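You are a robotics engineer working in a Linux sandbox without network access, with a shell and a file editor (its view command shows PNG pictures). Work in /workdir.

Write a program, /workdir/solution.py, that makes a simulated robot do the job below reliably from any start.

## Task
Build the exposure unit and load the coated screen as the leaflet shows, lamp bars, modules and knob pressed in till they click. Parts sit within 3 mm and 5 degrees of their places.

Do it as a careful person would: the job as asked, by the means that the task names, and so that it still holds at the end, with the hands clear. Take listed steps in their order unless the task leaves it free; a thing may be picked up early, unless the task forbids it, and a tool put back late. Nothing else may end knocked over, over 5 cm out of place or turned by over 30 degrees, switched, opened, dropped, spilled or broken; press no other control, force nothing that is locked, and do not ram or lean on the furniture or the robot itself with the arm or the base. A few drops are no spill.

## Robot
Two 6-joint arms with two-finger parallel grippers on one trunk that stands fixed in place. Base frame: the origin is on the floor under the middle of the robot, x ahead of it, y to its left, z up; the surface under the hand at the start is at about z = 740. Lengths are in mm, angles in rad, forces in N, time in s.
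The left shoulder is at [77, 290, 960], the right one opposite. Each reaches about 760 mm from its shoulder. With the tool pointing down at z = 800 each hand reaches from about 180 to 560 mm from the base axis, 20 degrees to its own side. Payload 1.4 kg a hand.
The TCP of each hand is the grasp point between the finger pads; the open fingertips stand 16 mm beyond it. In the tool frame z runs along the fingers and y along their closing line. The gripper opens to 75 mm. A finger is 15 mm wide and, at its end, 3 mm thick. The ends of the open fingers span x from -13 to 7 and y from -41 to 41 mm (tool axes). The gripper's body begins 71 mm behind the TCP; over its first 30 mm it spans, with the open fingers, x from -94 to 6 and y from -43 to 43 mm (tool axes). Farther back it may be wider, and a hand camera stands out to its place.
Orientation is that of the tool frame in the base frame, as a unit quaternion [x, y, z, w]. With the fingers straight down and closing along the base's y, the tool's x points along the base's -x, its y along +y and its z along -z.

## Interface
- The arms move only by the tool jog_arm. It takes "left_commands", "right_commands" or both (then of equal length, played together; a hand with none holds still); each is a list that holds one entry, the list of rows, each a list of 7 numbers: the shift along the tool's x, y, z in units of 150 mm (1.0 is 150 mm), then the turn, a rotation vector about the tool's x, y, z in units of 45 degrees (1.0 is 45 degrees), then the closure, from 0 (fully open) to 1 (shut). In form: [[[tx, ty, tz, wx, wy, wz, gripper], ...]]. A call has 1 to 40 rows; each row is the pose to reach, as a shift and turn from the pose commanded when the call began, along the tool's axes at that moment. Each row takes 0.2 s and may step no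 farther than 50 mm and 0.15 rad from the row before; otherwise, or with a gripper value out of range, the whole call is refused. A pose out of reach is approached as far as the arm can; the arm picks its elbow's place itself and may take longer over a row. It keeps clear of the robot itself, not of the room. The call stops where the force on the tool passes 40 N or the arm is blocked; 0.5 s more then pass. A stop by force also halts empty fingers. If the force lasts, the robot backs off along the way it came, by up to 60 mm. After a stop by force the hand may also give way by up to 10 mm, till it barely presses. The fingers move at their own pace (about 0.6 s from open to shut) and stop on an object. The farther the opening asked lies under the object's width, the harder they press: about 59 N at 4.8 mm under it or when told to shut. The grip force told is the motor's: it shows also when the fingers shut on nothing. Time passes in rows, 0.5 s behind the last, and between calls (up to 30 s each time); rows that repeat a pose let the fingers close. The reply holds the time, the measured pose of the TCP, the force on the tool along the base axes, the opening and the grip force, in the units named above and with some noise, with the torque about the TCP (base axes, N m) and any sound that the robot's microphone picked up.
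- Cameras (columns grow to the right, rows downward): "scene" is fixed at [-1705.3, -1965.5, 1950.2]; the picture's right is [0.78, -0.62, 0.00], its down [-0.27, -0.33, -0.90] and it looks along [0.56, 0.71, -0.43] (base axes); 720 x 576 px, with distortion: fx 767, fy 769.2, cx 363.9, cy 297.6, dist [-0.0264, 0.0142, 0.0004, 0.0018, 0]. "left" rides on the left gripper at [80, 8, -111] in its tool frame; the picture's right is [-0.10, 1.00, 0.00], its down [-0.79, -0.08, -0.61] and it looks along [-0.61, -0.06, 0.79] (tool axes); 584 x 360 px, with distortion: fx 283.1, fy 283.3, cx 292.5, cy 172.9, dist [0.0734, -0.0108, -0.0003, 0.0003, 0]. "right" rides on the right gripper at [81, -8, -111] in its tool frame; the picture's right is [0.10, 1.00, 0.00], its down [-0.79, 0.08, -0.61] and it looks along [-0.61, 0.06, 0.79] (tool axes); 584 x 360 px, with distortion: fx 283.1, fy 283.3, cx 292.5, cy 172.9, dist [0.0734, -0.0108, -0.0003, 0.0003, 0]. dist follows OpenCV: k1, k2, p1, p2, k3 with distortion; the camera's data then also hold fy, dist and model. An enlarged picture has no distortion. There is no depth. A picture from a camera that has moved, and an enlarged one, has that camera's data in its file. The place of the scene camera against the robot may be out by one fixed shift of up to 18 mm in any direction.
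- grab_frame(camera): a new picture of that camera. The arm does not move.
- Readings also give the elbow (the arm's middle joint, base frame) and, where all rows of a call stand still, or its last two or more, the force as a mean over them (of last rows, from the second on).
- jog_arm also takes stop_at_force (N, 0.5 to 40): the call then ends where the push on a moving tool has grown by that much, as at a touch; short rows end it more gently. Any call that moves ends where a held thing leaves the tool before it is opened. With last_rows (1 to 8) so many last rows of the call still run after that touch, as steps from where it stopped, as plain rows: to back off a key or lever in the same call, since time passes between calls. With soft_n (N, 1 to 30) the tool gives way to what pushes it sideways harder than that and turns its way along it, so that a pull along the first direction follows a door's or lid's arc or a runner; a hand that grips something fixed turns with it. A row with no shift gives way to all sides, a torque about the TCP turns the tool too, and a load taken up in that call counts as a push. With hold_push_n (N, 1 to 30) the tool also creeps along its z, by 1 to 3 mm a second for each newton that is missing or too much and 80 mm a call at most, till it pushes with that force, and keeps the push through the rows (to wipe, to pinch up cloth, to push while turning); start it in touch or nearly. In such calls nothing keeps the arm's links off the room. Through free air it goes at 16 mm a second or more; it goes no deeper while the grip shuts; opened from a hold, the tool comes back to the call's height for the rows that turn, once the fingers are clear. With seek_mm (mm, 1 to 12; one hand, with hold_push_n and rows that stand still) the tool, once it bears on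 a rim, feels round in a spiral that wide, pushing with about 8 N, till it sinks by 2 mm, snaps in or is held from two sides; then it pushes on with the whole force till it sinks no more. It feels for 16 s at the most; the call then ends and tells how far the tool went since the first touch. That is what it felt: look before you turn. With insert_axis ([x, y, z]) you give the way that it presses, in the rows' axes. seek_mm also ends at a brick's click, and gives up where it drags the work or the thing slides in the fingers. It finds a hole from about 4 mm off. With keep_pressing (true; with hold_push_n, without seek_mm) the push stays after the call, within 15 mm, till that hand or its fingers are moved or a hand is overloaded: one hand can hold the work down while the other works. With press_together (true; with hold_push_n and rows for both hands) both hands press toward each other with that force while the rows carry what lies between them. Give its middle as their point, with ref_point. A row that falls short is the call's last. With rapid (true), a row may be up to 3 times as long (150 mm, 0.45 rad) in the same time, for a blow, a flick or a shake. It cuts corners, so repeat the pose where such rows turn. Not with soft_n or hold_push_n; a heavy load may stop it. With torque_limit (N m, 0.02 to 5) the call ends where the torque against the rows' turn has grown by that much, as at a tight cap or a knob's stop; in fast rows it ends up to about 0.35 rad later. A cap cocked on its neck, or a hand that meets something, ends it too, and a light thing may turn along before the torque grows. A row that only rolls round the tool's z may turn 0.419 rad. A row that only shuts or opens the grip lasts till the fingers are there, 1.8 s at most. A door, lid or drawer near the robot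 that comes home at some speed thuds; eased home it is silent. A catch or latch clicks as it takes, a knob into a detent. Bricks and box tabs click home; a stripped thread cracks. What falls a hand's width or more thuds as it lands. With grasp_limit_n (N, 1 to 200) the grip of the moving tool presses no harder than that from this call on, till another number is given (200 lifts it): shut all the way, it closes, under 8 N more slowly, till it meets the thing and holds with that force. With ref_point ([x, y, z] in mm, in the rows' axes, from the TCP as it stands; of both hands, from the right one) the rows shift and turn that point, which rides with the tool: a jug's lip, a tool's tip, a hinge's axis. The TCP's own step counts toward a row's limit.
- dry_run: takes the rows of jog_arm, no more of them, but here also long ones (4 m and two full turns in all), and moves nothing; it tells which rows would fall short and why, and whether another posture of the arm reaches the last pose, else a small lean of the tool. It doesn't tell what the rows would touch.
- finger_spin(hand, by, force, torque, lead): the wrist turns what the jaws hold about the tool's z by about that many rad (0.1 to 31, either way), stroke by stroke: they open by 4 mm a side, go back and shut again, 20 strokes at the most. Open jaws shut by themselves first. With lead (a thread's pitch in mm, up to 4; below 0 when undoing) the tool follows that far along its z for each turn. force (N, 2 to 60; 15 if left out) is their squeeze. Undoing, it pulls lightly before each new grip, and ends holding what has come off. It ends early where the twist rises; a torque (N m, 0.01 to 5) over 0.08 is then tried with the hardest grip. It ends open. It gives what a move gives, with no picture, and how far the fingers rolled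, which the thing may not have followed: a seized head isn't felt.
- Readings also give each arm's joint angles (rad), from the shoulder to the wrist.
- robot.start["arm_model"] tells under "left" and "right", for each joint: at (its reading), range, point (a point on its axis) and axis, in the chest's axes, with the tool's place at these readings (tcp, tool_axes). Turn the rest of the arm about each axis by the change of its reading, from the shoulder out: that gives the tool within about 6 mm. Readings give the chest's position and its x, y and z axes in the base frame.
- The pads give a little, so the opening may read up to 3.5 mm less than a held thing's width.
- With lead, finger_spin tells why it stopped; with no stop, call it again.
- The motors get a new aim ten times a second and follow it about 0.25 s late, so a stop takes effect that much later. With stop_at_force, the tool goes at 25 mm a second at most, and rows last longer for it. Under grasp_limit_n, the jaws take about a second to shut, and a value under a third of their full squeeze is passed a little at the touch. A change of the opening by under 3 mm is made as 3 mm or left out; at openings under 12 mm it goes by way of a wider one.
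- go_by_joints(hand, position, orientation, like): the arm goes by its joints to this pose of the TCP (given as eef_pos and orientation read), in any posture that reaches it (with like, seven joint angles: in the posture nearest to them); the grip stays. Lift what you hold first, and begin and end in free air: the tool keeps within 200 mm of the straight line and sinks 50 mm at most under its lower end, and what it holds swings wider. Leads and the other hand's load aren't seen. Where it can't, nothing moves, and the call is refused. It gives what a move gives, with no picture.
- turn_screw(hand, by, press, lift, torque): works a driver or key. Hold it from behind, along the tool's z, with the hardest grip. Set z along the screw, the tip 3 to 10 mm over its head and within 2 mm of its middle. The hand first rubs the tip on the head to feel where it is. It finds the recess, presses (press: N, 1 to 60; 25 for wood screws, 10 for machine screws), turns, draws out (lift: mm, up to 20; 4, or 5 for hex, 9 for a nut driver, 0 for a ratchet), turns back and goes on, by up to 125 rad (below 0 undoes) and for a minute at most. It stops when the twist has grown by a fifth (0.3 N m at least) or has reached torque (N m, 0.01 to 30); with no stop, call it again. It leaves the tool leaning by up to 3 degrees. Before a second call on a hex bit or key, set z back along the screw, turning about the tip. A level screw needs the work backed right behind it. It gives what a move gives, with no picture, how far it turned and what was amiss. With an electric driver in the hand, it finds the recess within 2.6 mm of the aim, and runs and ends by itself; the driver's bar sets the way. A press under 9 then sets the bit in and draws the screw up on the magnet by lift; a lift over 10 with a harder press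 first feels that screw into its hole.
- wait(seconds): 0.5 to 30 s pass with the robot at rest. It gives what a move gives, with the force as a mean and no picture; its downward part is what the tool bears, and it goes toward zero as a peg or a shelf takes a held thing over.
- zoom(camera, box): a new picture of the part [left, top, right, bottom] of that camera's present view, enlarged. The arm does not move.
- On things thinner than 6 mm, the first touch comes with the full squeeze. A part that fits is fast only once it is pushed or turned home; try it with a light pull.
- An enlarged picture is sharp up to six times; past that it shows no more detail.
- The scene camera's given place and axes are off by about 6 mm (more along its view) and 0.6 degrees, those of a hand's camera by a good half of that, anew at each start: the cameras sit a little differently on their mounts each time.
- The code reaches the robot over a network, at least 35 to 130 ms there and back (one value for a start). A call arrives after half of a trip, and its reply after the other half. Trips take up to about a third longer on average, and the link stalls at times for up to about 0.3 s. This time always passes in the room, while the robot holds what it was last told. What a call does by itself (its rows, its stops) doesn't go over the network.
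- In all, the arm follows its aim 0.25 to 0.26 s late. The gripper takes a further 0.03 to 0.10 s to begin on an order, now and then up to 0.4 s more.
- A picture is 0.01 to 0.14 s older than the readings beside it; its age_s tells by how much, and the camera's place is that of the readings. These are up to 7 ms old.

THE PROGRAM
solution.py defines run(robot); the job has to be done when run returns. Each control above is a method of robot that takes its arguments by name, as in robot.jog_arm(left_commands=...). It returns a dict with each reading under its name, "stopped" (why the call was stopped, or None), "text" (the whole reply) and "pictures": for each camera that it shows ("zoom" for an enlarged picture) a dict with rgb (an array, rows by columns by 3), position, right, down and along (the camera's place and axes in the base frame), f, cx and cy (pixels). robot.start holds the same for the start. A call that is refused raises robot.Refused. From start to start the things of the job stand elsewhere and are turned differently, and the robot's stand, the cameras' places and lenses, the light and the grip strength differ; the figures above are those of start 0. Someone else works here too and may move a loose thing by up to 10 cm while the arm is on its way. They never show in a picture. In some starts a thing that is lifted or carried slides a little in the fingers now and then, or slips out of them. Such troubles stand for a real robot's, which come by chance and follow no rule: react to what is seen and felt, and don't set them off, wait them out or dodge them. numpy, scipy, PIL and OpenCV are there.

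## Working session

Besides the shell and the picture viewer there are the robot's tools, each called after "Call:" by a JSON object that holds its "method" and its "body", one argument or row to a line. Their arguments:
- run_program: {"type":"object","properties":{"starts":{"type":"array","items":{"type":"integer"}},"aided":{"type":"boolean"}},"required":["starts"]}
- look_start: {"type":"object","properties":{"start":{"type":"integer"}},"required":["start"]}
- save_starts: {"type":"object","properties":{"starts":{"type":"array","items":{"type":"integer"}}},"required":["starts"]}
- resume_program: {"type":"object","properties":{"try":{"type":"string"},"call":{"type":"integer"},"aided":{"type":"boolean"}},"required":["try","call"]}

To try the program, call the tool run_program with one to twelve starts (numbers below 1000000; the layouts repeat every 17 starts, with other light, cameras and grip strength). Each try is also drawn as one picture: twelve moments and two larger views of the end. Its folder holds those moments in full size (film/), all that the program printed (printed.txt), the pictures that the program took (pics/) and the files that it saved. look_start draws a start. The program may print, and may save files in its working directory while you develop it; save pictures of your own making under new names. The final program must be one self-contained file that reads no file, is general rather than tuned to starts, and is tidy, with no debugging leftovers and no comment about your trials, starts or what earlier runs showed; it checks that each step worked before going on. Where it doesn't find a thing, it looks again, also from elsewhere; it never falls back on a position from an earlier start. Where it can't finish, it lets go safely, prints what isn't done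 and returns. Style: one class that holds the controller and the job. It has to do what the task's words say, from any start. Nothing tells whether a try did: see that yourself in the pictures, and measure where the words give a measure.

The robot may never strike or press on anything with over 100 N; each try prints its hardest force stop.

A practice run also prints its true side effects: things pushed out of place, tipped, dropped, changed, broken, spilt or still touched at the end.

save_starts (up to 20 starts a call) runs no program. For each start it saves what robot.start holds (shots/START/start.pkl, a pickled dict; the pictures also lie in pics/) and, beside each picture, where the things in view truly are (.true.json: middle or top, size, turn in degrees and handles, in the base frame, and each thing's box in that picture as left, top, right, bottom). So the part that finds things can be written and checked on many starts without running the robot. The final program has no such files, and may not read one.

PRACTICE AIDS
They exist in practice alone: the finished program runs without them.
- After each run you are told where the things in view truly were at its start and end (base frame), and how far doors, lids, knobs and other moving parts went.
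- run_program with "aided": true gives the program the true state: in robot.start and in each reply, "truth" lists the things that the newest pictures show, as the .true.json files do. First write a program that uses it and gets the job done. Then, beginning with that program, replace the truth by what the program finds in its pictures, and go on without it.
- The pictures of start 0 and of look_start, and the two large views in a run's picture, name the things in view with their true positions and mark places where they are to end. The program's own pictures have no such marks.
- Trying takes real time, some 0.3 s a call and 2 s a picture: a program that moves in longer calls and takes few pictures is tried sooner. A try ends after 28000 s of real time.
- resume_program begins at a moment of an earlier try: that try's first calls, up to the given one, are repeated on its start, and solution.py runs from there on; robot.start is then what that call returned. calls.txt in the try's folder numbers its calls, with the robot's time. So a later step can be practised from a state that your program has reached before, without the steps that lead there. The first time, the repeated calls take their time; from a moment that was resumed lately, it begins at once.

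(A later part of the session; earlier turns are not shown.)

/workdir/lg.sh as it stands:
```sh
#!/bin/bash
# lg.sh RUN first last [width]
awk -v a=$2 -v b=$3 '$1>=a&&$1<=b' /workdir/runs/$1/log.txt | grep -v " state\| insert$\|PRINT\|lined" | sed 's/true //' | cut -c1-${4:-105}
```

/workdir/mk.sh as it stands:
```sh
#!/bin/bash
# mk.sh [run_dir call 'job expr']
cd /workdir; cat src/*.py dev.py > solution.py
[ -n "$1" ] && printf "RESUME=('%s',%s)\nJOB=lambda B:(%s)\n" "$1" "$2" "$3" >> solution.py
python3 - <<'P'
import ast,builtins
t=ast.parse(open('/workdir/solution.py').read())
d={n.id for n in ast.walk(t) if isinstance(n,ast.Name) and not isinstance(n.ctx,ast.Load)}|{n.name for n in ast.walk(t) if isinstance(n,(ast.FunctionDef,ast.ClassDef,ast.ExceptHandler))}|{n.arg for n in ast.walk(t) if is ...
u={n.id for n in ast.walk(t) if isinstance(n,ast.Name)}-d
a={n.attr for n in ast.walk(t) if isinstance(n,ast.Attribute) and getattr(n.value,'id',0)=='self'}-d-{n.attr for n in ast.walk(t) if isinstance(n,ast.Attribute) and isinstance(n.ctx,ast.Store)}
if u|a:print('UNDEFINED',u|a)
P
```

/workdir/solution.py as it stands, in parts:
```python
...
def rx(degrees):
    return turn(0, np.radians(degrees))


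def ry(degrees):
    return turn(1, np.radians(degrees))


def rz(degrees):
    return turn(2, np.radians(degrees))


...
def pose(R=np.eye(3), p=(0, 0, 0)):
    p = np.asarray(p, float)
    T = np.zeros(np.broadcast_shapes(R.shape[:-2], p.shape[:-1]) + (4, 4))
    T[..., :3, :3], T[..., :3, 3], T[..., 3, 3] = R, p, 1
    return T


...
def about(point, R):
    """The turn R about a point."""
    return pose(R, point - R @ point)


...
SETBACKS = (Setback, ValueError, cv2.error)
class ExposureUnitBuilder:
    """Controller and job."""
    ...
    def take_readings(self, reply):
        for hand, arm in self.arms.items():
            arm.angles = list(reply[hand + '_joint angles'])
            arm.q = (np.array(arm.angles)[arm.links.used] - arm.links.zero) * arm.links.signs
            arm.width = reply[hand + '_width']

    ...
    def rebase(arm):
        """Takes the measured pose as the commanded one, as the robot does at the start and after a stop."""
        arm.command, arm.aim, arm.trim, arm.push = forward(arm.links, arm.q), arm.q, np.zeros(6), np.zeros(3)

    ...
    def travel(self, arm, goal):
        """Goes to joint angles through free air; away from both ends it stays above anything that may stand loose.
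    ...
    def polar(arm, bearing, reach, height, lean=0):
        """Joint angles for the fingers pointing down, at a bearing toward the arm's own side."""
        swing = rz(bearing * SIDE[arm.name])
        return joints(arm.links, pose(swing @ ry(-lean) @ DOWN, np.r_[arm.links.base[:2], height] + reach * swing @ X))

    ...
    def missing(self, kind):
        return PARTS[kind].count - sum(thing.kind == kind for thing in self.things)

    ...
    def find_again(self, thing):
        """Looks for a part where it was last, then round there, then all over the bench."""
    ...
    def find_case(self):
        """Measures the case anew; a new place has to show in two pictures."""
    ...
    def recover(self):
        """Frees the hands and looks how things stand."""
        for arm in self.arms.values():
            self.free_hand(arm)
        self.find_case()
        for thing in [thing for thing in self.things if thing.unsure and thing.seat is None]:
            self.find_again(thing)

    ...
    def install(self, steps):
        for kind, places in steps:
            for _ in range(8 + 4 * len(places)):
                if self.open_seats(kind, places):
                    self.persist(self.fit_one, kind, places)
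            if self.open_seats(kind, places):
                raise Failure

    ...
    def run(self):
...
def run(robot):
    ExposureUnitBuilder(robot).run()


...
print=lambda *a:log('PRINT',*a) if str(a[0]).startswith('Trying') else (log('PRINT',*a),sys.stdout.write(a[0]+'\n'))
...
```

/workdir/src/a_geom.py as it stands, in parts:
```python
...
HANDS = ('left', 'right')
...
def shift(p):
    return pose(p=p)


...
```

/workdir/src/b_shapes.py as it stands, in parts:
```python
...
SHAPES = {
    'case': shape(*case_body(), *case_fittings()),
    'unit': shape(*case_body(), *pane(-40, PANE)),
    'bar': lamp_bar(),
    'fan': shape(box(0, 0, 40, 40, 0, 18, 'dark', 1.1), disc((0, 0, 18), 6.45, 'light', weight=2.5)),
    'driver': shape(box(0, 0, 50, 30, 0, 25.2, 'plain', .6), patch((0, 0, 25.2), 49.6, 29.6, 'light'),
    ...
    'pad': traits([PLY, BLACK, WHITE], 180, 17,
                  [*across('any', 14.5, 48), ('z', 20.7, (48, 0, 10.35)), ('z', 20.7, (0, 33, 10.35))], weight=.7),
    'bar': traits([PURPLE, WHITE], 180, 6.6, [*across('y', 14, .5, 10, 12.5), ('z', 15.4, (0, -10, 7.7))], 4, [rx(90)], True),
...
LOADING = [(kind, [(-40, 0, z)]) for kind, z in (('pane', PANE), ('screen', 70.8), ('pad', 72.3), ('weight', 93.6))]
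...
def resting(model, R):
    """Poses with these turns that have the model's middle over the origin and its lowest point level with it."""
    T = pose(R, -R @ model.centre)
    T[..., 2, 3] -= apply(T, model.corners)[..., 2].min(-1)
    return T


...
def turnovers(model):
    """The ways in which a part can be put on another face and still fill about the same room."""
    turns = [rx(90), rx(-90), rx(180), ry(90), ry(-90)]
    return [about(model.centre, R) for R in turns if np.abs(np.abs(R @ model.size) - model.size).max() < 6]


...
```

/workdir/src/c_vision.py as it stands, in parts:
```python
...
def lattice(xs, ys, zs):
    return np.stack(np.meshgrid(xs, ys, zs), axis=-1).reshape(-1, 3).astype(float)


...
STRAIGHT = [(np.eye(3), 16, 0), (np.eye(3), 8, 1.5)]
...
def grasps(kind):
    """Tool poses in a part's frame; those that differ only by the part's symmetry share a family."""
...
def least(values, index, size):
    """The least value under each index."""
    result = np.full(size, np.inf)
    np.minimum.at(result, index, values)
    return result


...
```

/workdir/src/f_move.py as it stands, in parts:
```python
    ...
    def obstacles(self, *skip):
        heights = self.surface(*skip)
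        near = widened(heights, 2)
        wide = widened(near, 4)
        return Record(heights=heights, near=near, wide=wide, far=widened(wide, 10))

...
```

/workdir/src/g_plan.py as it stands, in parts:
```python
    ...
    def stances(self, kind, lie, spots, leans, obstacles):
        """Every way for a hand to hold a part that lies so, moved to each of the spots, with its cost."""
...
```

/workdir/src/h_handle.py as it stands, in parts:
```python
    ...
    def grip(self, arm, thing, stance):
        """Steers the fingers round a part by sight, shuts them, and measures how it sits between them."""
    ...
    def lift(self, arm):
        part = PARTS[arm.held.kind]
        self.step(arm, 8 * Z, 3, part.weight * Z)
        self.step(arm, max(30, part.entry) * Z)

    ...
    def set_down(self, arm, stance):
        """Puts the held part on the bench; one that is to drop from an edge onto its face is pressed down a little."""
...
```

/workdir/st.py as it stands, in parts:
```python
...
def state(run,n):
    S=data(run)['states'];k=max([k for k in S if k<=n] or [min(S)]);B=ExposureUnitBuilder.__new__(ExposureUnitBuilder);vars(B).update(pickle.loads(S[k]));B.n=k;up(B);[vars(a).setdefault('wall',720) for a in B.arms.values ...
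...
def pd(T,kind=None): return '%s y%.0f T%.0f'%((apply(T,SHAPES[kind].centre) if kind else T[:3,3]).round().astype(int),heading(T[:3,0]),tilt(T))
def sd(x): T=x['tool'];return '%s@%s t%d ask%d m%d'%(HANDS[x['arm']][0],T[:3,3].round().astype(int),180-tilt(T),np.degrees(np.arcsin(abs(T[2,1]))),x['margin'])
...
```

```bash
cd /workdir && ./lg.sh 056_start431 0 9999 150 | grep -v "inspect pad 0.[0-5]" | head -40; sed -n '/def search/,/def sight_case/p' src/e_find.py | head -120; sed -n '/def identify/,/^$/p' src/e_find.py | head -5; grep -n "'pad'" src/*.py | cut -c1-170
```

```text
1046 case [507.3 3.1 740] y-90.2 T0.0 [504 8 759] y-90 T0
1105 inspect weight 0.93 [591.8 -422.6 761.4] y1.6 T0.0 [592 -413 760] y-150 T0
1293 SETBACK in fit_one a pad is not to be found
1297 case [506.3 0.4 740] y-90.7 T0.0 [504 8 759] y-90 T0
1421 SETBACK in fit_one a pad is not to be found
1423 case [505.9 1.2 740] y-90.4 T0.0 [504 8 759] y-90 T0
1477 inspect pad 0.65 [656.5 -43.9 794.1] y112.0 T45.5 [679 -27 766] y-67 T135
1546 SETBACK in fit_one a pad is not to be found
1549 case [504.8 0.4 740] y-90.8 T0.0 [504 8 759] y-90 T0
1587 inspect pad 0.60 [656.4 -47.4 796.2] y114.2 T44.4 [679 -27 766] y-67 T135
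1644 inspect pad 0.62 [657.7 -42.3 794.5] y112.1 T44.6 [679 -27 766] y-67 T135
1665 SETBACK in fit_one a pad is not to be found
1667 case [501.9 -0.1 740] y-90.2 T0.0 [504 8 759] y-90 T0
1789 SETBACK in fit_one a pad is not to be found
1792 case [505.2 4.1 740] y-90.3 T0.0 [504 8 759] y-90 T0
1913 SETBACK in fit_one a pad is not to be found
1915 case [506.4 -0.8 740] y-90.5 T0.0 [504 8 759] y-90 T0
2022 SETBACK in fit_one a pad is not to be found
2026 case [505.1 1.9 740] y-90.0 T0.0 [504 8 759] y-90 T0
2146 SETBACK in fit_one a pad is not to be found
2150 case [503.1 2.8 740] y-90.3 T0.0 [504 8 759] y-90 T0
2259 SETBACK in fit_one a pad is not to be found
2261 case [506 0.5 740] y-90.7 T0.0 [504 8 759] y-90 T0
2316 inspect pad 0.62 [659.1 -46.3 794] y112.7 T43.8 [679 -27 766] y-67 T135
2386 SETBACK in fit_one a pad is not to be found
2387 end; cpu 352
    def search(self, pictures, kind, region):
        """Fits of a kind of part anywhere in a region, the likeliest first and none on top of another."""
        model, part, ground = SHAPES[kind], PARTS[kind], self.ground()
        cell, points = 3.5 if model.size[1] > 80 else 2, model.edges['point']
        guesses = []
        for picture in pictures:
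            mask = self.masked(picture, self.things)
            for score, T in scan(picture, mask, model, rests(kind, cell), region, cell, part.colours)[:3 + 3 * part.count]:
                ray = picture.T[:3, 3] - apply(T, model.centre)
                raised = shift(np.arange(-6, 100, 3)[:, None] * ray / ray[2]) @ T
                guesses += [(score - .1 * (apply(T, points)[:, 2].min() > TABLE + MAT + 6), T)
                            for T in raised[headroom(ground.heights, apply(raised, points)) > -4][:1]]
        guesses.sort(key=lambda guess: -guess[0])
        fits = [self.judge(pictures, kind, T, ground, lean=lean)
                for _, T in guesses[:(8 + len(pictures) // 2) * (1 + part.count)] for lean in (.5, 8)]
        kept = []
        for found in sorted(fits, key=lambda found: -found.merit):
            if found.score > .4 and all(norm(difference(found.T, other.T, model.centre)[:3]) > 22 for other in kept):
                kept.append(found)
        return kept

    def rummage(self, pictures, kind, point):
        """Fits a part that may lean in any way near a point, from random guesses that are bred and sifted."""
        model, ground, fits = SHAPES[kind], self.ground(), []
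        known = [thing for thing in self.things + self.fixtures if thing.kind != 'mat']
        pictures = [Record(**{**vars(picture), 'mask': cv2.dilate(self.masked(picture, known), np.ones((9, 9)))})
                    for picture in pictures]
        turns = Rotation.random(200, self.chance).as_matrix()
        guesses = pose(turns, self.chance.normal(point, 35, (200, 3)) - turns @ model.centre)
        for scatter in np.outer(np.linspace(1, 0, 6), np.repeat([norm(model.size) / 10, .4], 3)):
            fits += [self.judge(pictures, kind, shift(-headroom(ground.heights, apply(T, model.edges['point'])) * Z) @ T,
                                ground, (12, 9, 6, 4, 2, 1)) for T in guesses]
            fits = sorted(fits, key=lambda found: -found.merit)[:5]
            guesses = [nudged(found.T, self.chance.normal(0, scatter), model.centre) for found in fits * 10]
        return fits[0]

    def identify(self, pictures, kind, T):
        """The best fit near a guess, among all the ways that the part may lie there."""
        model, ground = SHAPES[kind], self.ground()
        region = apply(T, model.centre)[:2] + np.array([[-25], [25]])
        fits = [self.judge(pictures, kind, T, ground), *(found for found in self.search(pictures, kind, region)
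                                                         if norm(difference(found.T, T, model.centre)[:2]) < 30)]
        T = max(fits, key=lambda found: found.merit).T
        if norm(model.size) < 75:
            middle = apply(T, model.centre)
            fits += [self.judge(pictures, kind, shift(middle - apply(rest, model.centre)) @ rest, ground)
                     for rest in rests(kind, 9)[::3]]
        for _ in range(2):
            T = max(fits, key=lambda found: found.merit).T
            guesses = [T @ over for over in turnovers(model)]
            guesses += [nudged(T, step, model.centre) for step in self.chance.normal(0, [2] * 3 + [6 / norm(model.size)] * 3, (5, 6))]
            fits += [self.judge(pictures, kind, guess, ground, (2, 1.4, 1, .7, .5, .4)) for guess in guesses]
        return self.laid_flat(pictures, kind, max(fits, key=lambda found: found.merit), ground)

    def laid_flat(self, pictures, kind, found, ground):
        """Takes the small tilt out of a fit that has level ground under it."""
        model, axis = SHAPES[kind], found.T[:3, np.abs(found.T[2, :3]).argmax()]
        if not PARTS[kind].period and abs(found.T[2, 2]) < .5:
            axis = unit(Z - found.T[2, 2] * found.T[:3, 2])
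        middle, tilt = apply(found.T, model.centre), np.cross(axis * np.sign(axis[2]), Z)
        level = ground.heights[map_index(apply(found.T, model.edges['point']))].max()
        if found.matches and norm(tilt) < .3 and ground.low[map_index(middle)] > level - 1:
            T = about(middle, rotation(tilt)) @ found.T
            T[2, 3] += level - apply(T, model.corners)[:, 2].min()
            flat = fit(self.views(pictures, kind, T), model, T, stiffness(5, 5, .7, .1, .1, 10), slack=1)
            if flat.merit > .8 * found.merit:
                found.T = flat.T
        found.T = shift(np.clip(-headroom(ground.low, apply(found.T, model.edges['point'])), 0, 4) * Z) @ found.T
        return found

    def identify(self, pictures, kind, T):
        """The best fit near a guess, among all the ways that the part may lie there."""
        model, ground = SHAPES[kind], self.ground()
        region = apply(T, model.centre)[:2] + np.array([[-25], [25]])
        fits = [self.judge(pictures, kind, T, ground), *(found for found in self.search(pictures, kind, region)
src/b_shapes.py:182:    'pad': shape(box(0, 0, 120, 90, 0, 16.2, 'dark', 0, 5), box(0, 0, 120, 90, 16.2, 20.7, 'plain', .7, 5),
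src/b_shapes.py:218:    'pad': traits([PLY, BLACK, WHITE], 180, 17,
src/b_shapes.py:233:LOADING = [(kind, [(-40, 0, z)]) for kind, z in (('pane', PANE), ('screen', 70.8), ('pad', 72.3), ('weight', 93.6))]
src/c_vision.py:268:    if kind == 'pad':
src/g_plan.py:154:        leans = STRAIGHT + ASKEW * int(norm(SHAPES[kind].size) < 66 or kind == 'pad' and thing.T[2, 2] < .7) + NARROW * (self.setbacks > 4)
src/g_plan.py:166:        if kind in ('pad', 'weight'):
src/g_plan.py:183:                elif kind in ('fan', 'driver', 'knob', 'switch', 'pad') and thing.T[2, 2] < .7:
src/h_handle.py:225:            below, play = {'screen': ('pane', .4), 'pad': ('screen', 1), 'weight': ('pad', 0)}[thing.kind]
src/h_handle.py:276:        aside, proud = 9 if self.loading else 3, 6 if thing.kind in ('pad', 'weight') else 3
src/h_handle.py:280:        for other in self.seated('screen', 'pad', 'weight') or [thing]:
src/h_handle.py:291:            offs = [(other.seat - plan.seat)[:3, 3] * [1, 1, 0] for other in self.seated('screen', 'pad', 'weight')]
src/h_handle.py:299:                play = 2.6 if thing.kind == 'pad' else 3.6
```

View /workdir/runs/056_start431/film.png

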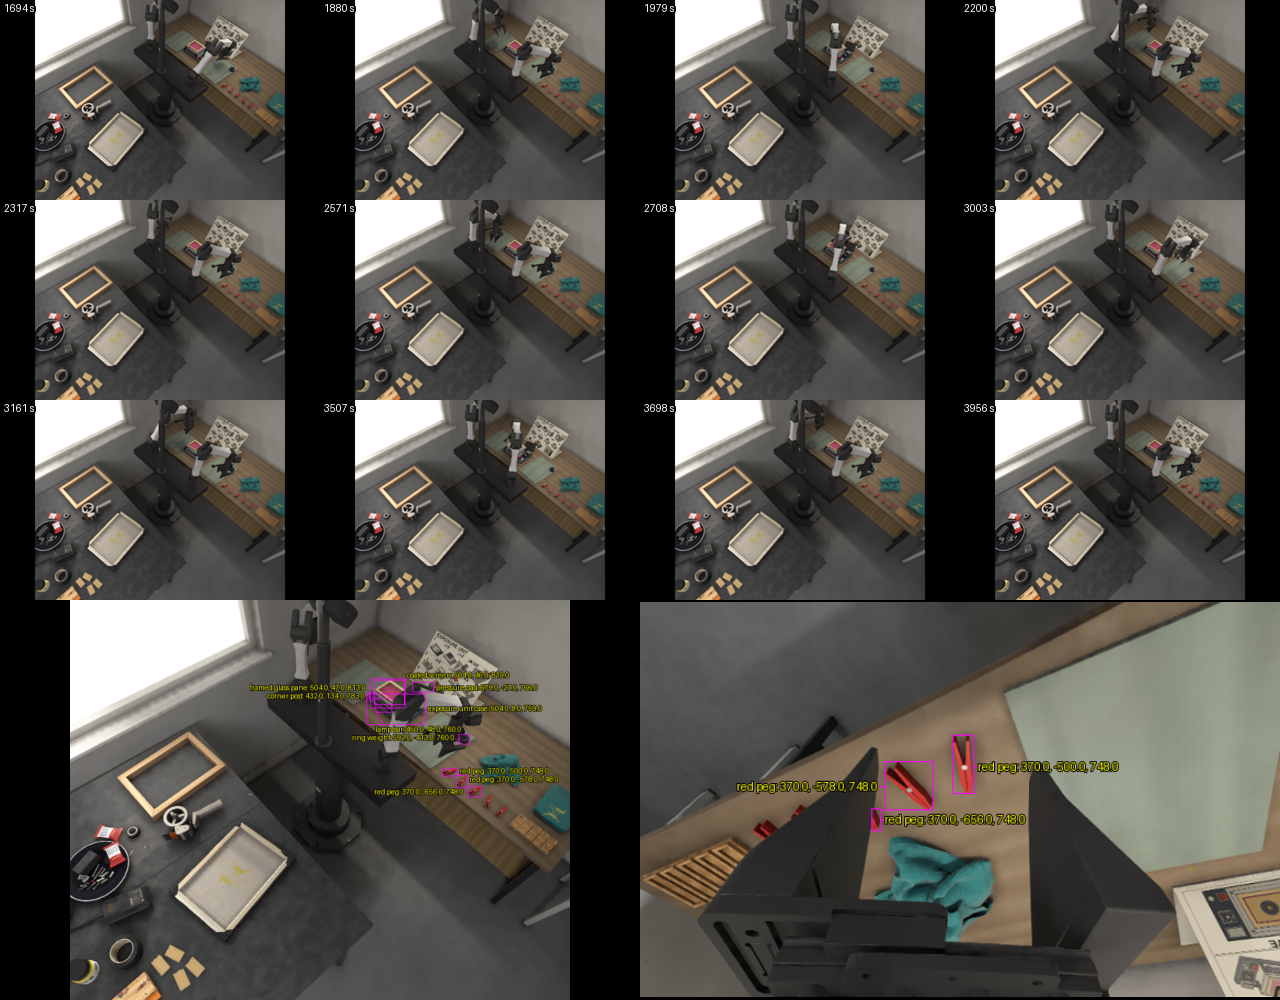

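```bash
cd /workdir && sed -n '/^def rests/,/^def scan/p;/^def turnovers/,/^def /p;/^def grasps/,$p' src/c_vision.py src/b_shapes.py | head -90; sed -n 180,186p src/b_shapes.py; sed -n '/def judge/,/def search/p' src/e_find.py; python3 show.py 056_start431 1472-1477,1582-1587 3
```

```text
def grasps(kind):
    """Tool poses in a part's frame; those that differ only by the part's symmetry share a family."""
    part, rows = PARTS[kind], []
    for axis, width, point in part.grips:
        turns = {'x': [rz(90)], 'y': [rz(0)], 'z': [rx(90)], 'any': rz(np.arange(0, 180, 15))}[axis]
        flaw = .04 * norm(point - SHAPES[kind].centre)
        for R in (R @ rz(flip) @ DOWN for R in turns for flip in (0, 180)[:1 + any(point[:2])]):
            # The screen is held near a corner, so that the camera sees past it.
            middle = point + R @ X * (np.abs(R @ X) @ SHAPES[kind].size / 2 - 42) * (kind == 'screen')
            rows += [(pose(R @ ry(lean), middle) @ shift(-PADS - back * Z), width, flaw + back / 3)
                     for lean in np.arange(-180, 180, 7.5) for back in (0, 2.5)[:1 + int(kind == 'post')]]
    if kind == 'pad':
        # It is taken by the handle from above or, when it has fallen over, by an edge from outside.
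        rows = [row for row in rows if row[0][:3, 2] @ unit(apply(row[0], PADS) - SHAPES[kind].centre * [1, 1, .33]) < -.45]
    T, width, flaw = map(np.array, zip(*rows))
    twins = pose(rz(np.arange(0, 360, part.period or 7.5)))
    family = np.tile(np.arange(len(rows)), len(twins))
    return Record(T=np.concatenate(twins[:, None] @ T), family=family, width=width[family],
                  flaw=(flaw - flaw.min())[family])


def least(values, index, size):
    """The least value under each index."""
    result = np.full(size, np.inf)
    np.minimum.at(result, index, values)
    return result


def way_in(T):
    """The direction nearest to straight down in which open fingers slide past what is between them."""
    return unit(T[..., 2, 1:2] * T[..., :3, 1] - Z)
# ---------------------------------------------------------------- edge models

# Weights on log RGB whose sum is greater inside a material than beside it; zeros accept any contrast.
CONTRAST = {'plain': (0, 0, 0), 'steel': (0, 0, 0), 'dark': (-.33, -.33, -.33), 'light': (.33, .33, .33),
            'gold': (.6, .4, -1), 'purple': (.4, -1, .6), 'red': (1, -.6, -.4), 'blue': (-1, -.1, .8),
            'green': (-1, .7, .3)}
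MATERIALS = list(CONTRAST)
WEIGHTS = np.array(list(CONTRAST.values()), np.float32)
CREASE, MARKING, FLANK = range(3)
EDGE = np.dtype([('point', float, 3), ('along', float, 3), ('face', float, 3), ('other', float, 3),
                 ('radius', float), ('sort', int), ('weight', float), ('material', int)])


def edge_points(points, along, face, other, material, radius, sort, weight):
    edges = np.zeros(len(points), EDGE)
    for name, value in zip(EDGE.names, (points, along, face, other, radius, sort, weight, MATERIALS.index(material))):
        edges[name] = value
    return edges[edges['weight'] > 0]


def line(a, b, face, other, material, radius, sort, weight, step):
    count = int(norm(b - a) / step + .537)
    share = (np.arange(count) + .75) / (count + .5)
    return edge_points(a + share[:, None] * (b - a), unit(b - a), face, other, material, radius, sort, weight)


def circle(centre, size, face, material, radius, sort, weight):
    out = rz(np.linspace(0, 360, max(12, int(2.513 * size)), endpoint=False)) @ X
    return edge_points(centre + size * out, np.cross(face, out), face, out, material, radius, sort, weight)


def solid(corners, material, radius=0, step=2.5, weight=1):
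    """A piece of a shape: its edges, and the convex bodies that hide what is behind them."""
    corners = np.array(corners, float)
    hull = ConvexHull(corners)
    planes, edges = hull.equations, {}
    for i, neighbours in enumerate(hull.neighbors):
        for j in neighbours:
            if tuple(planes[i, :3].round(2)) < tuple(planes[j, :3].round(2)):
                a, b = sorted(set(hull.simplices[i]) & set(hull.simplices[j]))
                edges[a, b] = line(corners[a], corners[b], planes[i, :3], planes[j, :3], material, radius, CREASE,
                                   weight, step)
    body = Record(planes=np.unique(planes.round(5), axis=0), corners=corners, material=material)
    return np.concatenate([edges[key] for key in sorted(edges)]), [body]


def box(x, y, length, width, low, high, material, radius=0, step=2.5, weight=1):
    corners = [(x + s * length / 2, y + t * width / 2, z) for s in (-1, 1) for t in (-1, 1) for z in (low, high)]
    return solid(corners, material, radius, step, weight)


def cylinder(x, y, size, low, high, material, radius=0, weight=1):
    a, b = np.array([[x, y, low], [x, y, high]], float)
    out = rz(np.arange(0, 360, 22.5)) @ X
    edges = [circle(a, size, -Z, material, radius, CREASE, weight),
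             circle(b, size, Z, material, radius, CREASE, weight),
             line(a, b, 0, 0, material, size, FLANK, weight, 2.5),
             line(b, a, 0, 0, material, size, FLANK, weight, 2.5)]
    planes = np.r_[np.c_[out, -.98 * size - out @ a], [[0, 0, 1, -high], [0, 0, -1, low]]]
    'screen': shape(*frame(154, 124, 18, 'plain', 1.5), box(0, 0, 150, 120, 0, .8, 'purple', weight=0),
                    patch((0, 0, .8), 126, 96, 'purple', 5)),
    'pad': shape(box(0, 0, 120, 90, 0, 16.2, 'dark', 0, 5), box(0, 0, 120, 90, 16.2, 20.7, 'plain', .7, 5),
                 cylinder(0, 0, 7.3, 20.7, 62, 'steel', 1.5)),
    'weight': shape(cylinder(0, 0, 26, 0, 22, 'dark'), disc((0, 0, 22), 8.3, 'plain')),
    'mat': shape(box(0, 0, 350, 250, 0, MAT, 'green', 0, 10)),
    'pegs': shape(*[cylinder(x, -93, 3.5, MAT, 21, 'gold') for x in range(-158, 0, 45)]),
    def judge(self, pictures, kind, T, ground, blurs=(6, 4, 2.5, 1.5, .8, .4), lean=8):
        """Fits a loose part from a guess; the merit drops unless it has the part's colours and rests on the ground."""
        model = SHAPES[kind]
        found = fit(self.views(pictures, kind, T), model, T, stiffness(10, 10, 3, lean, lean, 15), blurs, slack=1.2)
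        placed = apply(found.T, model.edges['point'])
        if not found.matches or headroom(ground.low, placed) < -7 or headroom(ground.high, placed) > 7:
            found.score, found.merit = 0, -1e3
            return found
        pixels = np.vstack([picture.image[cv2.erode(silhouette(picture, model, found.T), None) > picture.mask][::5]
                            / picture.arm.mat_colour for picture in (match.picture for match in found.matches)])
        colour = coloured(pixels, PARTS[kind].colours).sum() / (len(pixels) + 1)
        doubt = max(0, .6 - colour) + .015 * (1 - found.T[2, 2]) + .2 * (kind in ('bar', 'switch') and found.T[2, 2] < -.7)
        if kind == 'post':
            # A dark wall of the case passes for a post that is mostly hidden behind it.
            shares = [match.share for match in found.matches]
            doubt += max(0, .8 - np.average(shares, weights=shares))
        found.score, found.merit = found.score * (1 - doubt), found.merit - .5 * doubt * found.sought
        return found

    def ground(self):
        """What a loose part may rest on; what seems to lie on the leaflet is printed there."""
        heights = self.surface(*(fixture for fixture in self.fixtures if fixture.kind == 'pegs'))
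        leaflet = height_map([(SHAPES['leaflet'], fixture.T) for fixture in self.fixtures if fixture.kind == 'leaflet']) > TABLE
        heights[leaflet] += 300
        return Record(heights=heights, low=-widened(-heights, 4), high=widened(heights * ~leaflet, 4))

    def masked(self, picture, things):
        return picture.mask + sum(silhouette(picture, SHAPES[thing.kind], self.place_of(thing)) for thing in things)

    def search(self, pictures, kind, region):
```

View /workdir/m.png

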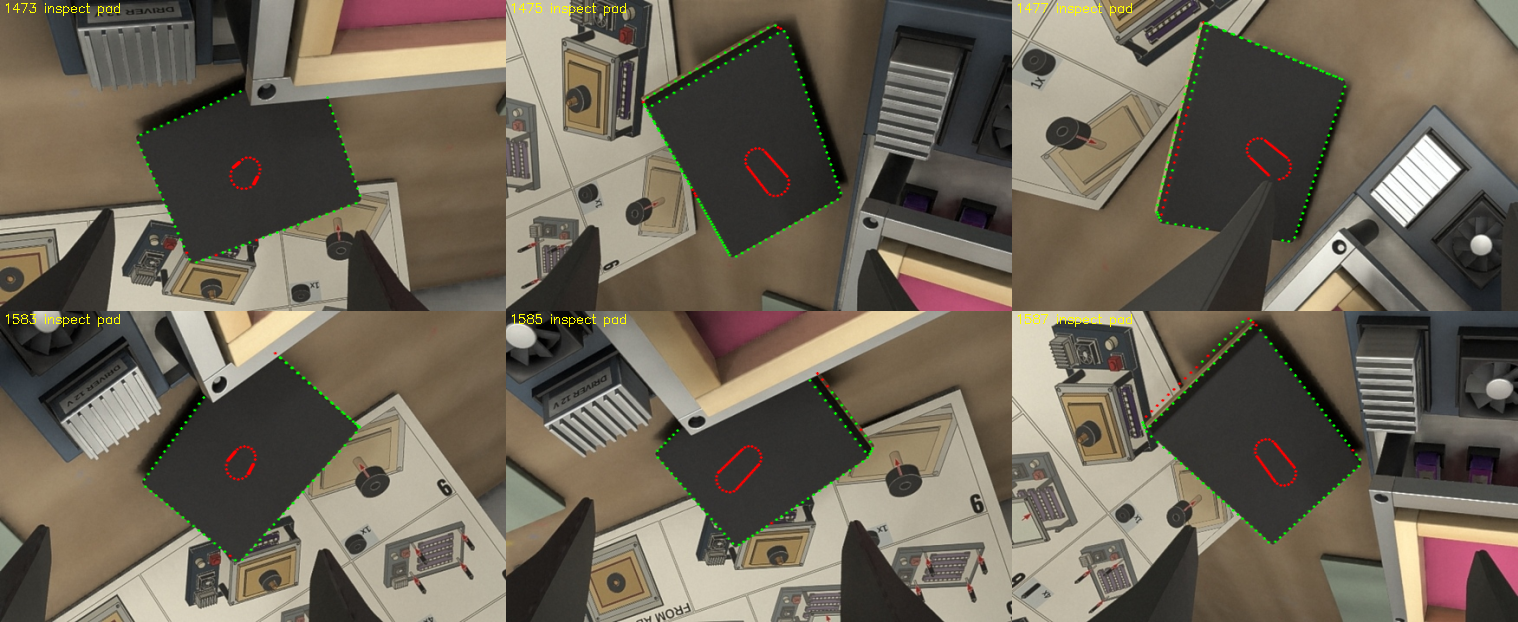

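```bash
cd /workdir && grep -n "def turnovers" -A12 src/*.py; grep -n "def rests" -A10 src/*.py; grep -n "def traits" -A8 src/*.py; grep -n "def resting" -A6 src/*.py; grep -n "^def shape" -A14 src/b_shapes.py
```

```text
src/b_shapes.py:252:def turnovers(model):
src/b_shapes.py-253-    """The ways in which a part can be put on another face and still fill about the same room."""
src/b_shapes.py-254-    turns = [rx(90), rx(-90), rx(180), ry(90), ry(-90)]
src/b_shapes.py-255-    return [about(model.centre, R) for R in turns if np.abs(np.abs(R @ model.size) - model.size).max() < 6]
src/b_shapes.py-256-
src/b_shapes.py-257-
src/b_shapes.py-258-def crossings(model, points, eye):
src/b_shapes.py-259-    """Which bodies each ray from a point to the eye passes, and how far along it leaves them."""
src/b_shapes.py-260-    start = points.astype(np.float32) @ model.planes[:, :3].T + model.planes[:, 3]
src/b_shapes.py-261-    change = model.planes[:, :3] @ eye.astype(np.float32) + model.planes[:, 3] - start
src/b_shapes.py-262-    share = -start / np.where(change == 0, 1e-6, change)
src/b_shapes.py-263-    enter = np.maximum.reduceat(np.where(change < 0, share, -9), model.first, axis=1)
src/b_shapes.py-264-    leave = np.minimum.reduceat(np.where(change >= 0, share, 9), model.first, axis=1)
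src/b_shapes.py:244:def rests(kind, cell):
src/b_shapes.py-245-    """Every way that a part may lie, turned in steps that move its corners by about two cells."""
src/b_shapes.py-246-    model, part = SHAPES[kind], PARTS[kind]
src/b_shapes.py-247-    step = min(15, 4 * cell / norm(model.size) / DEG)
src/b_shapes.py-248-    turns = [rz(np.arange(0, part.period or 1, step))] + [rz(np.arange(0, 360, step)) @ R for R in part.lying]
src/b_shapes.py-249-    return resting(model, np.concatenate(turns))
src/b_shapes.py-250-
src/b_shapes.py-251-
src/b_shapes.py-252-def turnovers(model):
src/b_shapes.py-253-    """The ways in which a part can be put on another face and still fill about the same room."""
src/b_shapes.py-254-    turns = [rx(90), rx(-90), rx(180), ry(90), ry(-90)]
src/b_shapes.py:200:def traits(colours, period, entry, grips, count=1, lying=(), clicks=False, weight=.2):
src/b_shapes.py-201-    """period: the turn after which it looks the same (0: round); entry: how far it slides into its place;
src/b_shapes.py-202-    grips: (closing axis, width, middle of the pads); lying: other ways in which it is looked for."""
src/b_shapes.py-203-    return Record(colours=colours, period=period, entry=entry, grips=grips, count=count, lying=lying, clicks=clicks,
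src/b_shapes.py-204-                  weight=weight)
src/b_shapes.py-205-
src/b_shapes.py-206-
src/b_shapes.py-207-def across(axis, width, *heights, along=0):
src/b_shapes.py-208-    return [(axis, width, (along, 0, height)) for height in heights]
src/b_shapes.py:237:def resting(model, R):
src/b_shapes.py-238-    """Poses with these turns that have the model's middle over the origin and its lowest point level with it."""
src/b_shapes.py-239-    T = pose(R, -R @ model.centre)
src/b_shapes.py-240-    T[..., 2, 3] -= apply(T, model.corners)[..., 2].min(-1)
src/b_shapes.py-241-    return T
src/b_shapes.py-242-
src/b_shapes.py-243-
96:def shape(*pieces):
97-    bodies = [body for piece in pieces for body in piece[1]]
98-    corners = np.vstack([body.corners for body in bodies])
99-    return Record(edges=np.concatenate([piece[0] for piece in pieces]), bodies=bodies, corners=corners,
100-                  planes=np.vstack([body.planes for body in bodies]).astype(np.float32),
101-                  first=np.cumsum([0] + [len(body.planes) for body in bodies[:-1]]),
102-                  materials=np.array([MATERIALS.index(body.material) for body in bodies]),
103-                  centre=(corners.min(0) + corners.max(0)) / 2, size=np.ptp(corners, axis=0))
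104-
105-
106-FLOOR, RIM, DECK, PANE = 13.0, 26.0, 27.0, 67.8
107-BAR_PLACES = [(-40, y, FLOOR) for y in (-54, -18, 18, 54)]
108-POST_PLACES = [(-40 + x, y, FLOOR) for x in (-86, 86) for y in (-71, 71)]
109-SOCKETS = {'switch': (82.2, -62, 24, 24), 'fan': (100.2, 12, 40, 40), 'driver': (100.2, 68, 50, 30)}
110-SHAFT = (122.2, -62)
```

```bash
cd /workdir && python3 - <<'E'
import re
def sub(p,a,b):
    s=open(p).read();assert a in s,a;open(p,'w').write(s.replace(a,b))
sub('src/b_shapes.py','''def turnovers(model):
    """The ways in which a part can be put on another face and still fill about the same room."""
    turns = [rx(90), rx(-90), rx(180), ry(90), ry(-90)]
    return [about(model.centre, R) for R in turns if np.abs(np.abs(R @ model.size) - model.size).max() < 6]
''','''def turnovers(kind):
    """The ways in which a part can be put on another face and still fill about the same room."""
    model, turns = SHAPES[kind], [rx(90), rx(-90), rx(180), ry(90), ry(-90)]
    middle = PAD_PLATE if kind == 'pad' else model.centre
    return [about(middle, R) for R in turns if np.abs(np.abs(R @ model.size) - model.size).max() < 6]
''')
sub('src/e_find.py','turnovers(model)','turnovers(kind)')
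sub('src/c_vision.py',"SHAPES[kind].centre * [1, 1, .33]","PAD_PLATE")
sub('src/b_shapes.py',"SHAFT = (122.2, -62)\n","SHAFT = (122.2, -62)\nPAD_PLATE = 10.35 * Z\n")
sub('src/b_shapes.py',"('z', 20.7, (48, 0, 10.35)), ('z', 20.7, (0, 33, 10.35))","('z', 20.7, PAD_PLATE + 48 * X), ('z', 20.7, PAD_PLATE + 33 * Y)")
E
grep -n "turnovers" src/*.py; ./mk.sh 053_start431 1039 "setup(B)"; cat > setup_pad.txt <<'E'
def setup(B):
    B.take_readings(DEV.R.start)
    for arm in B.arms.values(): B.rebase(arm);arm.astray=True;arm.opening=75;B.travel(arm,B.polar(arm,35,260,965))
    B.find_case();pad=[t for t in B.things if t.kind=='pad'][0];pad.T=pose(rz(-80),(630,-50,790));B.find_again(pad)
    if B.missing('pad'):return
    def persist(self,action,*arguments):
        for self.setbacks in range(4):
            try:
                if self.setbacks:self.recover()
                return action(*arguments)
            except SETBACKS as e:print('Trying again',e)
        raise Failure
    ExposureUnitBuilder.persist=persist
    ExposureUnitBuilder.build=lambda B:B.install(LOADING[2:3])
    B.run()
E
cat setup_pad.txt >> solution.py; python3 -c "
from st import *
print(len(grasps('pad').T))"
```

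```text
src/b_shapes.py:253:def turnovers(kind):
src/e_find.py:135:            guesses = [T @ over for over in turnovers(kind)]
UNDEFINED {'setup'}
544
```

Call:
{"method": "resume_program", "body": {
  "try": "052_start431",
  "call": 985,
  "aided": true
}}

```text
start 431: the program ran to its end; ended at 1894 s after 87 calls; force stops 0; side effects: none; picture: runs/057_start431/film.png
truly, at the start (base frame, mm): exposure unit case middle [531.0, -1.0, 759.0], turned -90.0 degrees; corner post middle [561.0, 147.0, 770.0], turned -128.0 degrees; corner post middle [311.0, 226.0, 771.0], turned -44.0 degrees; corner post middle [310.0, 342.0, 771.0], turned 170.0 degrees; corner post middle [517.0, 146.0, 770.0], turned -13.0 degrees; framed glass pane middle [590.0, 295.0, 755.0], turned -90.0 degrees; coated screen middle [405.0, 330.0, 758.0], turned -90.0 degrees; pressure pad middle [614.0, -263.0, 780.0], turned -94.0 degrees; ring weight middle [592.0, -413.0, 760.0], turned -150.0 degrees; lamp bar middle [332.0, -176.0, 757.0], turned 118.0 degrees; lamp bar middle [482.0, -280.0, 757.0], turned 74.0 degrees; lamp bar middle [534.0, -271.0, 757.0], turned -103.0 degrees; lamp bar middle [407.0, -282.0, 757.0], turned -98.0 degrees; lamp driver middle [526.0, -388.0, 764.0], turned -94.0 degrees; cooling fan middle [466.0, -402.0, 758.0], turned 93.0 degrees; switch module middle [361.0, -406.0, 760.0], turned 112.0 degrees
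truly, at the end (base frame, mm): exposure unit case middle [504.0, 8.0, 759.0], turned -90.0 degrees; corner post middle [575.0, -38.0, 783.0], turned 56.0 degrees; corner post middle [432.0, 134.0, 783.0], turned 67.0 degrees; framed glass pane middle [504.0, 47.0, 813.0], turned -90.0 degrees; coated screen middle [504.0, 46.0, 819.0], turned 90.0 degrees; pressure pad middle [679.0, -27.0, 766.0], turned -67.0 degrees; ring weight middle [592.0, -413.0, 760.0], turned -150.0 degrees; lamp bar middle [522.0, 48.0, 760.0], turned 90.0 degrees; lamp bar middle [450.0, 48.0, 760.0], turned 90.0 degrees; lamp bar middle [558.0, 48.0, 760.0], turned -90.0 degrees; lamp driver middle [572.0, -92.0, 781.0], turned -90.0 degrees; cooling fan middle [516.0, -92.0, 775.0], turned 0.0 degrees; red peg middle [370.0, -500.0, 748.0], turned -20.0 degrees; red peg middle [370.0, -578.0, 748.0], turned 10.0 degrees; red peg middle [370.0, -656.0, 748.0], turned -8.0 degrees; parts board middle [491.0, -310.0, 744.0], turned -94.0 degrees
Giving up.
Not in place: 1 x pad, 1 x weight
```

```bash
cd /workdir && ./lg.sh 057_start431 0 9999 150 | head -30; cat t22.py
```

```text
1046 case [506.6 3.6 740] y-90.2 T0.0 [504 8 759] y-90 T0
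1046 find_again
1052 inspect pad 0.34 [640.9 -49.6 787.3] y-88.3 T148.8 [679 -27 766] y-67 T135
1064 inspect pad 0.51 [539.9 -100 828.1] y-0.5 T2.4 [679 -27 766] y-67 T135
1070 inspect pad 0.00 [512.6 -105.9 818.6] y97.5 T8.8 [679 -27 766] y-67 T135
1076 inspect pad 0.54 [548.4 -103.8 797.2] y6.7 T12.7 [679 -27 766] y-67 T135
1082 inspect pad 0.63 [660.3 -43.3 785.3] y-67.6 T129.3 [679 -27 766] y-67 T135
1088 inspect pad 0.76 [684 -33.3 766.9] y-67.7 T134.6 [679 -27 766] y-67 T135
1094 inspect pad 0.77 [682.4 -33.1 767.1] y111.8 T135.2 [679 -27 766] y-67 T135
1094 SETBACK in choose there is no way to take the pad
1098 case [504.2 0.4 740] y-90.4 T0.0 [504 8 759] y-90 T0
1098 find_again
1105 inspect pad 0.79 [684.6 -32.9 766.8] y112.5 T134.4 [679 -27 766] y-67 T135
1105 SETBACK in choose there is no way to take the pad
1108 case [505.3 -0.9 740] y-90.8 T0.0 [504 8 759] y-90 T0
1108 find_again
1115 inspect pad 0.77 [684.4 -33 766.8] y112.0 T134.5 [679 -27 766] y-67 T135
1115 SETBACK in choose there is no way to take the pad
1117 case [506.4 4.1 740] y-90.5 T0.0 [504 8 759] y-90 T0
1117 find_again
1124 inspect pad 0.73 [683.8 -34.7 767] y110.9 T135.0 [679 -27 766] y-67 T135
1124 SETBACK in choose there is no way to take the pad
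1126 end; cpu 77
from st import *
import time
run='047_start312'
S=sorted(data(run)['states'])
for n in S[::-1]:
    B=state(run,n)
    if B.seated('screen') and not B.seated('pad'): break
print(n,pd(B.case.T),[(t.kind,pd(t.T)) for t in B.things if t.seat is None])
pad=[t for t in B.things if t.kind=='pad'][0]; m=SHAPES['pad']
print(len(grasps('pad').T))
seats=B.open_seats(*LOADING[2])
print('normal',pl(B.plan(pad,seats,(),False)))
def flipped(x,y,az,short):
    R=rz(az)@(ry(142) if short else rz(90)@rx(133))
    T=resting(m,R); T[:3,3]+=[x,y,0]
    T[2,3]+=740; h=B.surface(pad); T[2,3]-=headroom(h,apply(T,m.corners)); return T
for x,y in((679,-27),(500,-250),(420,-220),(600,-220)):
  for short in (1,0):
    out=[]
    for az in range(0,360,45):
        pad.T=flipped(x,y,az,short); t=time.time(); P=B.plan(pad,seats,(),True)
        out.append('%d:%s'%(az,'-' if not np.isfinite(P.cost) else '%.0f'%P.cost)); 
        if np.isfinite(P.cost): last=pl(P)
    print(x,y,short,' '.join(out),'%.1fs'%(time.time()-t),flush=True)
print(last)
```

```bash
cd /workdir && cat > setup_pad.txt <<'E'
def overturn_plan(B,tip):
    pad=[t for t in B.things if t.kind=='pad'][0];ob=B.obstacles(pad);size=2*grasps('pad').family.max()+2
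    picks=B.stances('pad',pad.T,np.eye(4)[None],STRAIGHT[:1],ob);picks=picks[picks['width']<15]
    lie=shift(3*Z)@resting(SHAPES['pad'],tip);spots=np.concatenate(pose(rz(np.arange(0,360,15)),lattice([440,480],[-290,-250],[749])[:,None]))
    puts=B.stances('pad',lie,spots,STRAIGHT[:1],ob)
    tot=picks['cost']+least(puts['cost'],puts['family'],size)[picks['family']]
    pick=picks[tot.argmin()];put=puts[np.where(puts['family']==pick['family'],puts['cost'],np.inf).argmin()];pick['grasp']=put['grasp']
    return pad,pick,put,tot.min()
def setup(B):
    pad,pick,put,c=overturn_plan(B,rx(112));arm=B.arms[HANDS[pick['arm']]]
    B.grip(arm,pad,pick);B.lift(arm);B.set_down(arm,put);B.find_again(pad)
    def persist(self,action,*arguments):
        for self.setbacks in range(5):
            try:
                if self.setbacks:self.recover()
                return action(*arguments)
            except SETBACKS as e:print('Trying again',e)
        raise Failure
    ExposureUnitBuilder.persist=persist
    ExposureUnitBuilder.build=lambda B:B.install(LOADING[2:3])
    B.run()
E
cat > t26.py <<'E'
from st import *
import st
exec(open('setup_pad.txt').read())
B=state('053_start431',1039)
for a in (125,118,112,105):
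  for R in (rx(a),ry(a)):
    try:
        pad,pick,put,c=overturn_plan(B,R);print(a,c,sd(pick),sd(put),pd(put['tool']@put['grasp'],'pad'))
    except Exception as e:print(a,e)
E
python3 t26.py
```

```text
125 inf r@[ 614 -267  805] t30 ask0 m16 l@[ 401 -249  799] t60 ask35 m16 [ 440 -290  783] y120 T125
125 inf r@[ 614 -267  805] t30 ask0 m16 l@[ 408 -262  812] t60 ask35 m16 [ 440 -290  795] y-150 T125
118 inf r@[ 614 -267  805] t30 ask0 m16 l@[ 399 -250  801] t57 ask28 m16 [ 440 -290  787] y120 T118
118 inf r@[ 614 -267  805] t30 ask0 m16 l@[ 406 -263  815] t57 ask28 m16 [ 440 -290  800] y-150 T118
112 7.590348674232798 r@[ 608 -271  802] t60 ask0 m16 r@[ 474 -272  789] t52 ask0 m16 [ 480 -250  790] y-15 T112
112 inf r@[ 614 -267  805] t30 ask0 m16 l@[ 413 -255  816] t62 ask22 m16 [ 440 -290  804] y-165 T112
105 6.400696235511912 r@[ 609 -271  803] t52 ask0 m16 r@[ 474 -273  794] t52 ask0 m16 [ 480 -250  793] y-15 T105
105 7.4724018833978665 r@[ 614 -277  804] t44 ask0 m16 r@[ 417 -298  807] t61 ask14 m16 [ 440 -290  807] y15 T105
```

```bash
cd /workdir && ./mk.sh 053_start431 1039 "setup(B)"; cat setup_pad.txt >> solution.py
```

```text
UNDEFINED {'setup'}
```

Call:
{"method": "resume_program", "body": {
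  "try": "053_start431",
  "call": 1039,
  "aided": true
}}

```text
start 431: the program ran to its end; ended at 1950 s after 111 calls; force stops 0; side effects: none; picture: runs/058_start431/film.png
truly, at the start (base frame, mm): exposure unit case middle [531.0, -1.0, 759.0], turned -90.0 degrees; corner post middle [561.0, 147.0, 770.0], turned -128.0 degrees; corner post middle [311.0, 226.0, 771.0], turned -44.0 degrees; corner post middle [310.0, 342.0, 771.0], turned 170.0 degrees; corner post middle [517.0, 146.0, 770.0], turned -13.0 degrees; framed glass pane middle [590.0, 295.0, 755.0], turned -90.0 degrees; coated screen middle [405.0, 330.0, 758.0], turned -90.0 degrees; pressure pad middle [614.0, -263.0, 780.0], turned -94.0 degrees; ring weight middle [592.0, -413.0, 760.0], turned -150.0 degrees; lamp bar middle [332.0, -176.0, 757.0], turned 118.0 degrees; lamp bar middle [482.0, -280.0, 757.0], turned 74.0 degrees; lamp bar middle [534.0, -271.0, 757.0], turned -103.0 degrees; lamp bar middle [407.0, -282.0, 757.0], turned -98.0 degrees; lamp driver middle [526.0, -388.0, 764.0], turned -94.0 degrees; cooling fan middle [466.0, -402.0, 758.0], turned 93.0 degrees; switch module middle [361.0, -406.0, 760.0], turned 112.0 degrees
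truly, at the end (base frame, mm): exposure unit case middle [504.0, 5.0, 759.0], turned -90.0 degrees; corner post middle [433.0, -41.0, 783.0], turned 12.0 degrees; corner post middle [574.0, 131.0, 783.0], turned 156.0 degrees; corner post middle [432.0, 131.0, 783.0], turned 79.0 degrees; corner post middle [575.0, -41.0, 783.0], turned 51.0 degrees; framed glass pane middle [505.0, 44.0, 813.0], turned -90.0 degrees; coated screen middle [505.0, 44.0, 819.0], turned -90.0 degrees; pressure pad middle [504.0, 46.0, 843.0], turned -90.0 degrees; ring weight middle [592.0, -413.0, 760.0], turned -150.0 degrees; lamp bar middle [522.0, 45.0, 760.0], turned -90.0 degrees; lamp bar middle [486.0, 45.0, 760.0], turned 90.0 degrees; lamp bar middle [558.0, 45.0, 760.0], turned -90.0 degrees; lamp bar middle [450.0, 45.0, 760.0], turned -90.0 degrees; lamp driver middle [572.0, -95.0, 781.0], turned -89.0 degrees; cooling fan middle [516.0, -95.0, 775.0], turned 0.0 degrees; switch module middle [442.0, -77.0, 778.0], turned 91.0 degrees
Not in place: 1 x weight
```

```bash
cd /workdir && ./lg.sh 058_start431 0 9999 150 | grep -v "refit case\|correct" | head -60; python3 show.py 058_start431 1039-1120 5 0.52
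```

```text
1043 refit pad 0.97 n102 [0.6 1 2 0.3 -0.7 -0.8]
1048 shut w 13.9 want 14.5 at [606.2 -269.6 802.5] truth [615 -262 780] y-94 T0
1049 grasp1 0.98 n131 [0.2 0.1 -0 -0.3 -0.2 -0.2]
1049 picked pad w 13.9 sag [-2.2 -0.8 -0.5 0 0.1 -0.1]
1051 set_down
1059 find_again
1065 inspect pad 0.92 [476.3 -259.3 775.7] y-16.0 T134.4 [473 -251 775] y165 T135
1065 plan pad 20.0 r@[473 -274 820] tilt44 ask44 m16 -> r@[415 238 831] tilt36 ask36 m16 STAGE
1068 refit pad 0.92 n176 [-2.3 2.6 -0.4 -0.5 0.1 0.6]
1072 shut w 21.4 want 20.7 at [470.9 -270.2 819.8] truth [473 -250 775] y165 T135
1073 grasp1 0.88 n142 [0.1 0.9 0.1 -0.9 0.1 0.2]
1073 picked pad w 21.4 sag [-1.8 0.3 -0.9 0 0.3 -0.1]
1075 set_down
1078 grasp1 0.90 n139 [1.8 -0.1 4.9 1.3 4.6 -0.2]
1082 grasp3 0.90 n140 [1.8 -0.1 5 1.3 4.5 -0.2]
1089 find_again
1097 inspect pad 0.28 [420.7 280 804.9] y165.9 T66.3 [407 251 786] y-14 T9
1109 inspect pad 0.94 [412.2 246 787.8] y165.7 T8.3 [407 251 786] y-14 T9
1109 plan pad 3.1 l@[414 246 813] tilt15 ask4 m16 -> l@[504 37 869] tilt22 ask0 m8
1112 refit pad 0.98 n92 [-1.8 1.4 0.4 -0.4 0.2 -0.1]
1116 shut w 13.9 want 14.5 at [410.5 248.5 812.6] truth [407 250 787] y-14 T8
1117 grasp1 0.97 n73 [-0.3 0.1 -0 -0.4 -0.2 0.2]
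1117 picked pad w 13.9 sag [-1.8 2.1 -1.6 0.1 0.2 0.2]
1122 grasp1 0.96 n81 [5.9 -1.1 -7.4 -1.6 1.7 -0.6]
1126 grasp3 1.00 n73 [0 -0.1 0 -0 -0 0.1]
1129 see 1.00 [-0.8 3.2 31.6 0.1 -0.2 0.4] [503 48 872] y-90 T1
1131 see 1.00 [-0.7 -4.2 22.2 -0.3 -0.1 -0.6] [503 41 863] y-91 T1
1133 see 1.00 [0.1 -1.1 19.7 -0.2 0.1 -0.3] [504 44 861] y-90 T0
1135 see 1.00 [0.4 -0.1 21.2 0.2 0 0] [504 45 862] y-90 T1
1137 see 1.00 [0.1 0.4 9.1 0.3 0 0.1] [504 45 850] y-90 T1
1138 see 1.00 [0.1 0.4 8.8 0.3 0.1 -0] [504 45 850] y-90 T1
1141 see 1.00 [0.1 0.7 2.3 0.2 -0.1 -0] [504 45 843] y-90 T0
1149 stack screen [0.8 1] [1 1.] pad [-0.6 0.2 0] true [-1 0.] 0.89
1150 end; cpu 15
```

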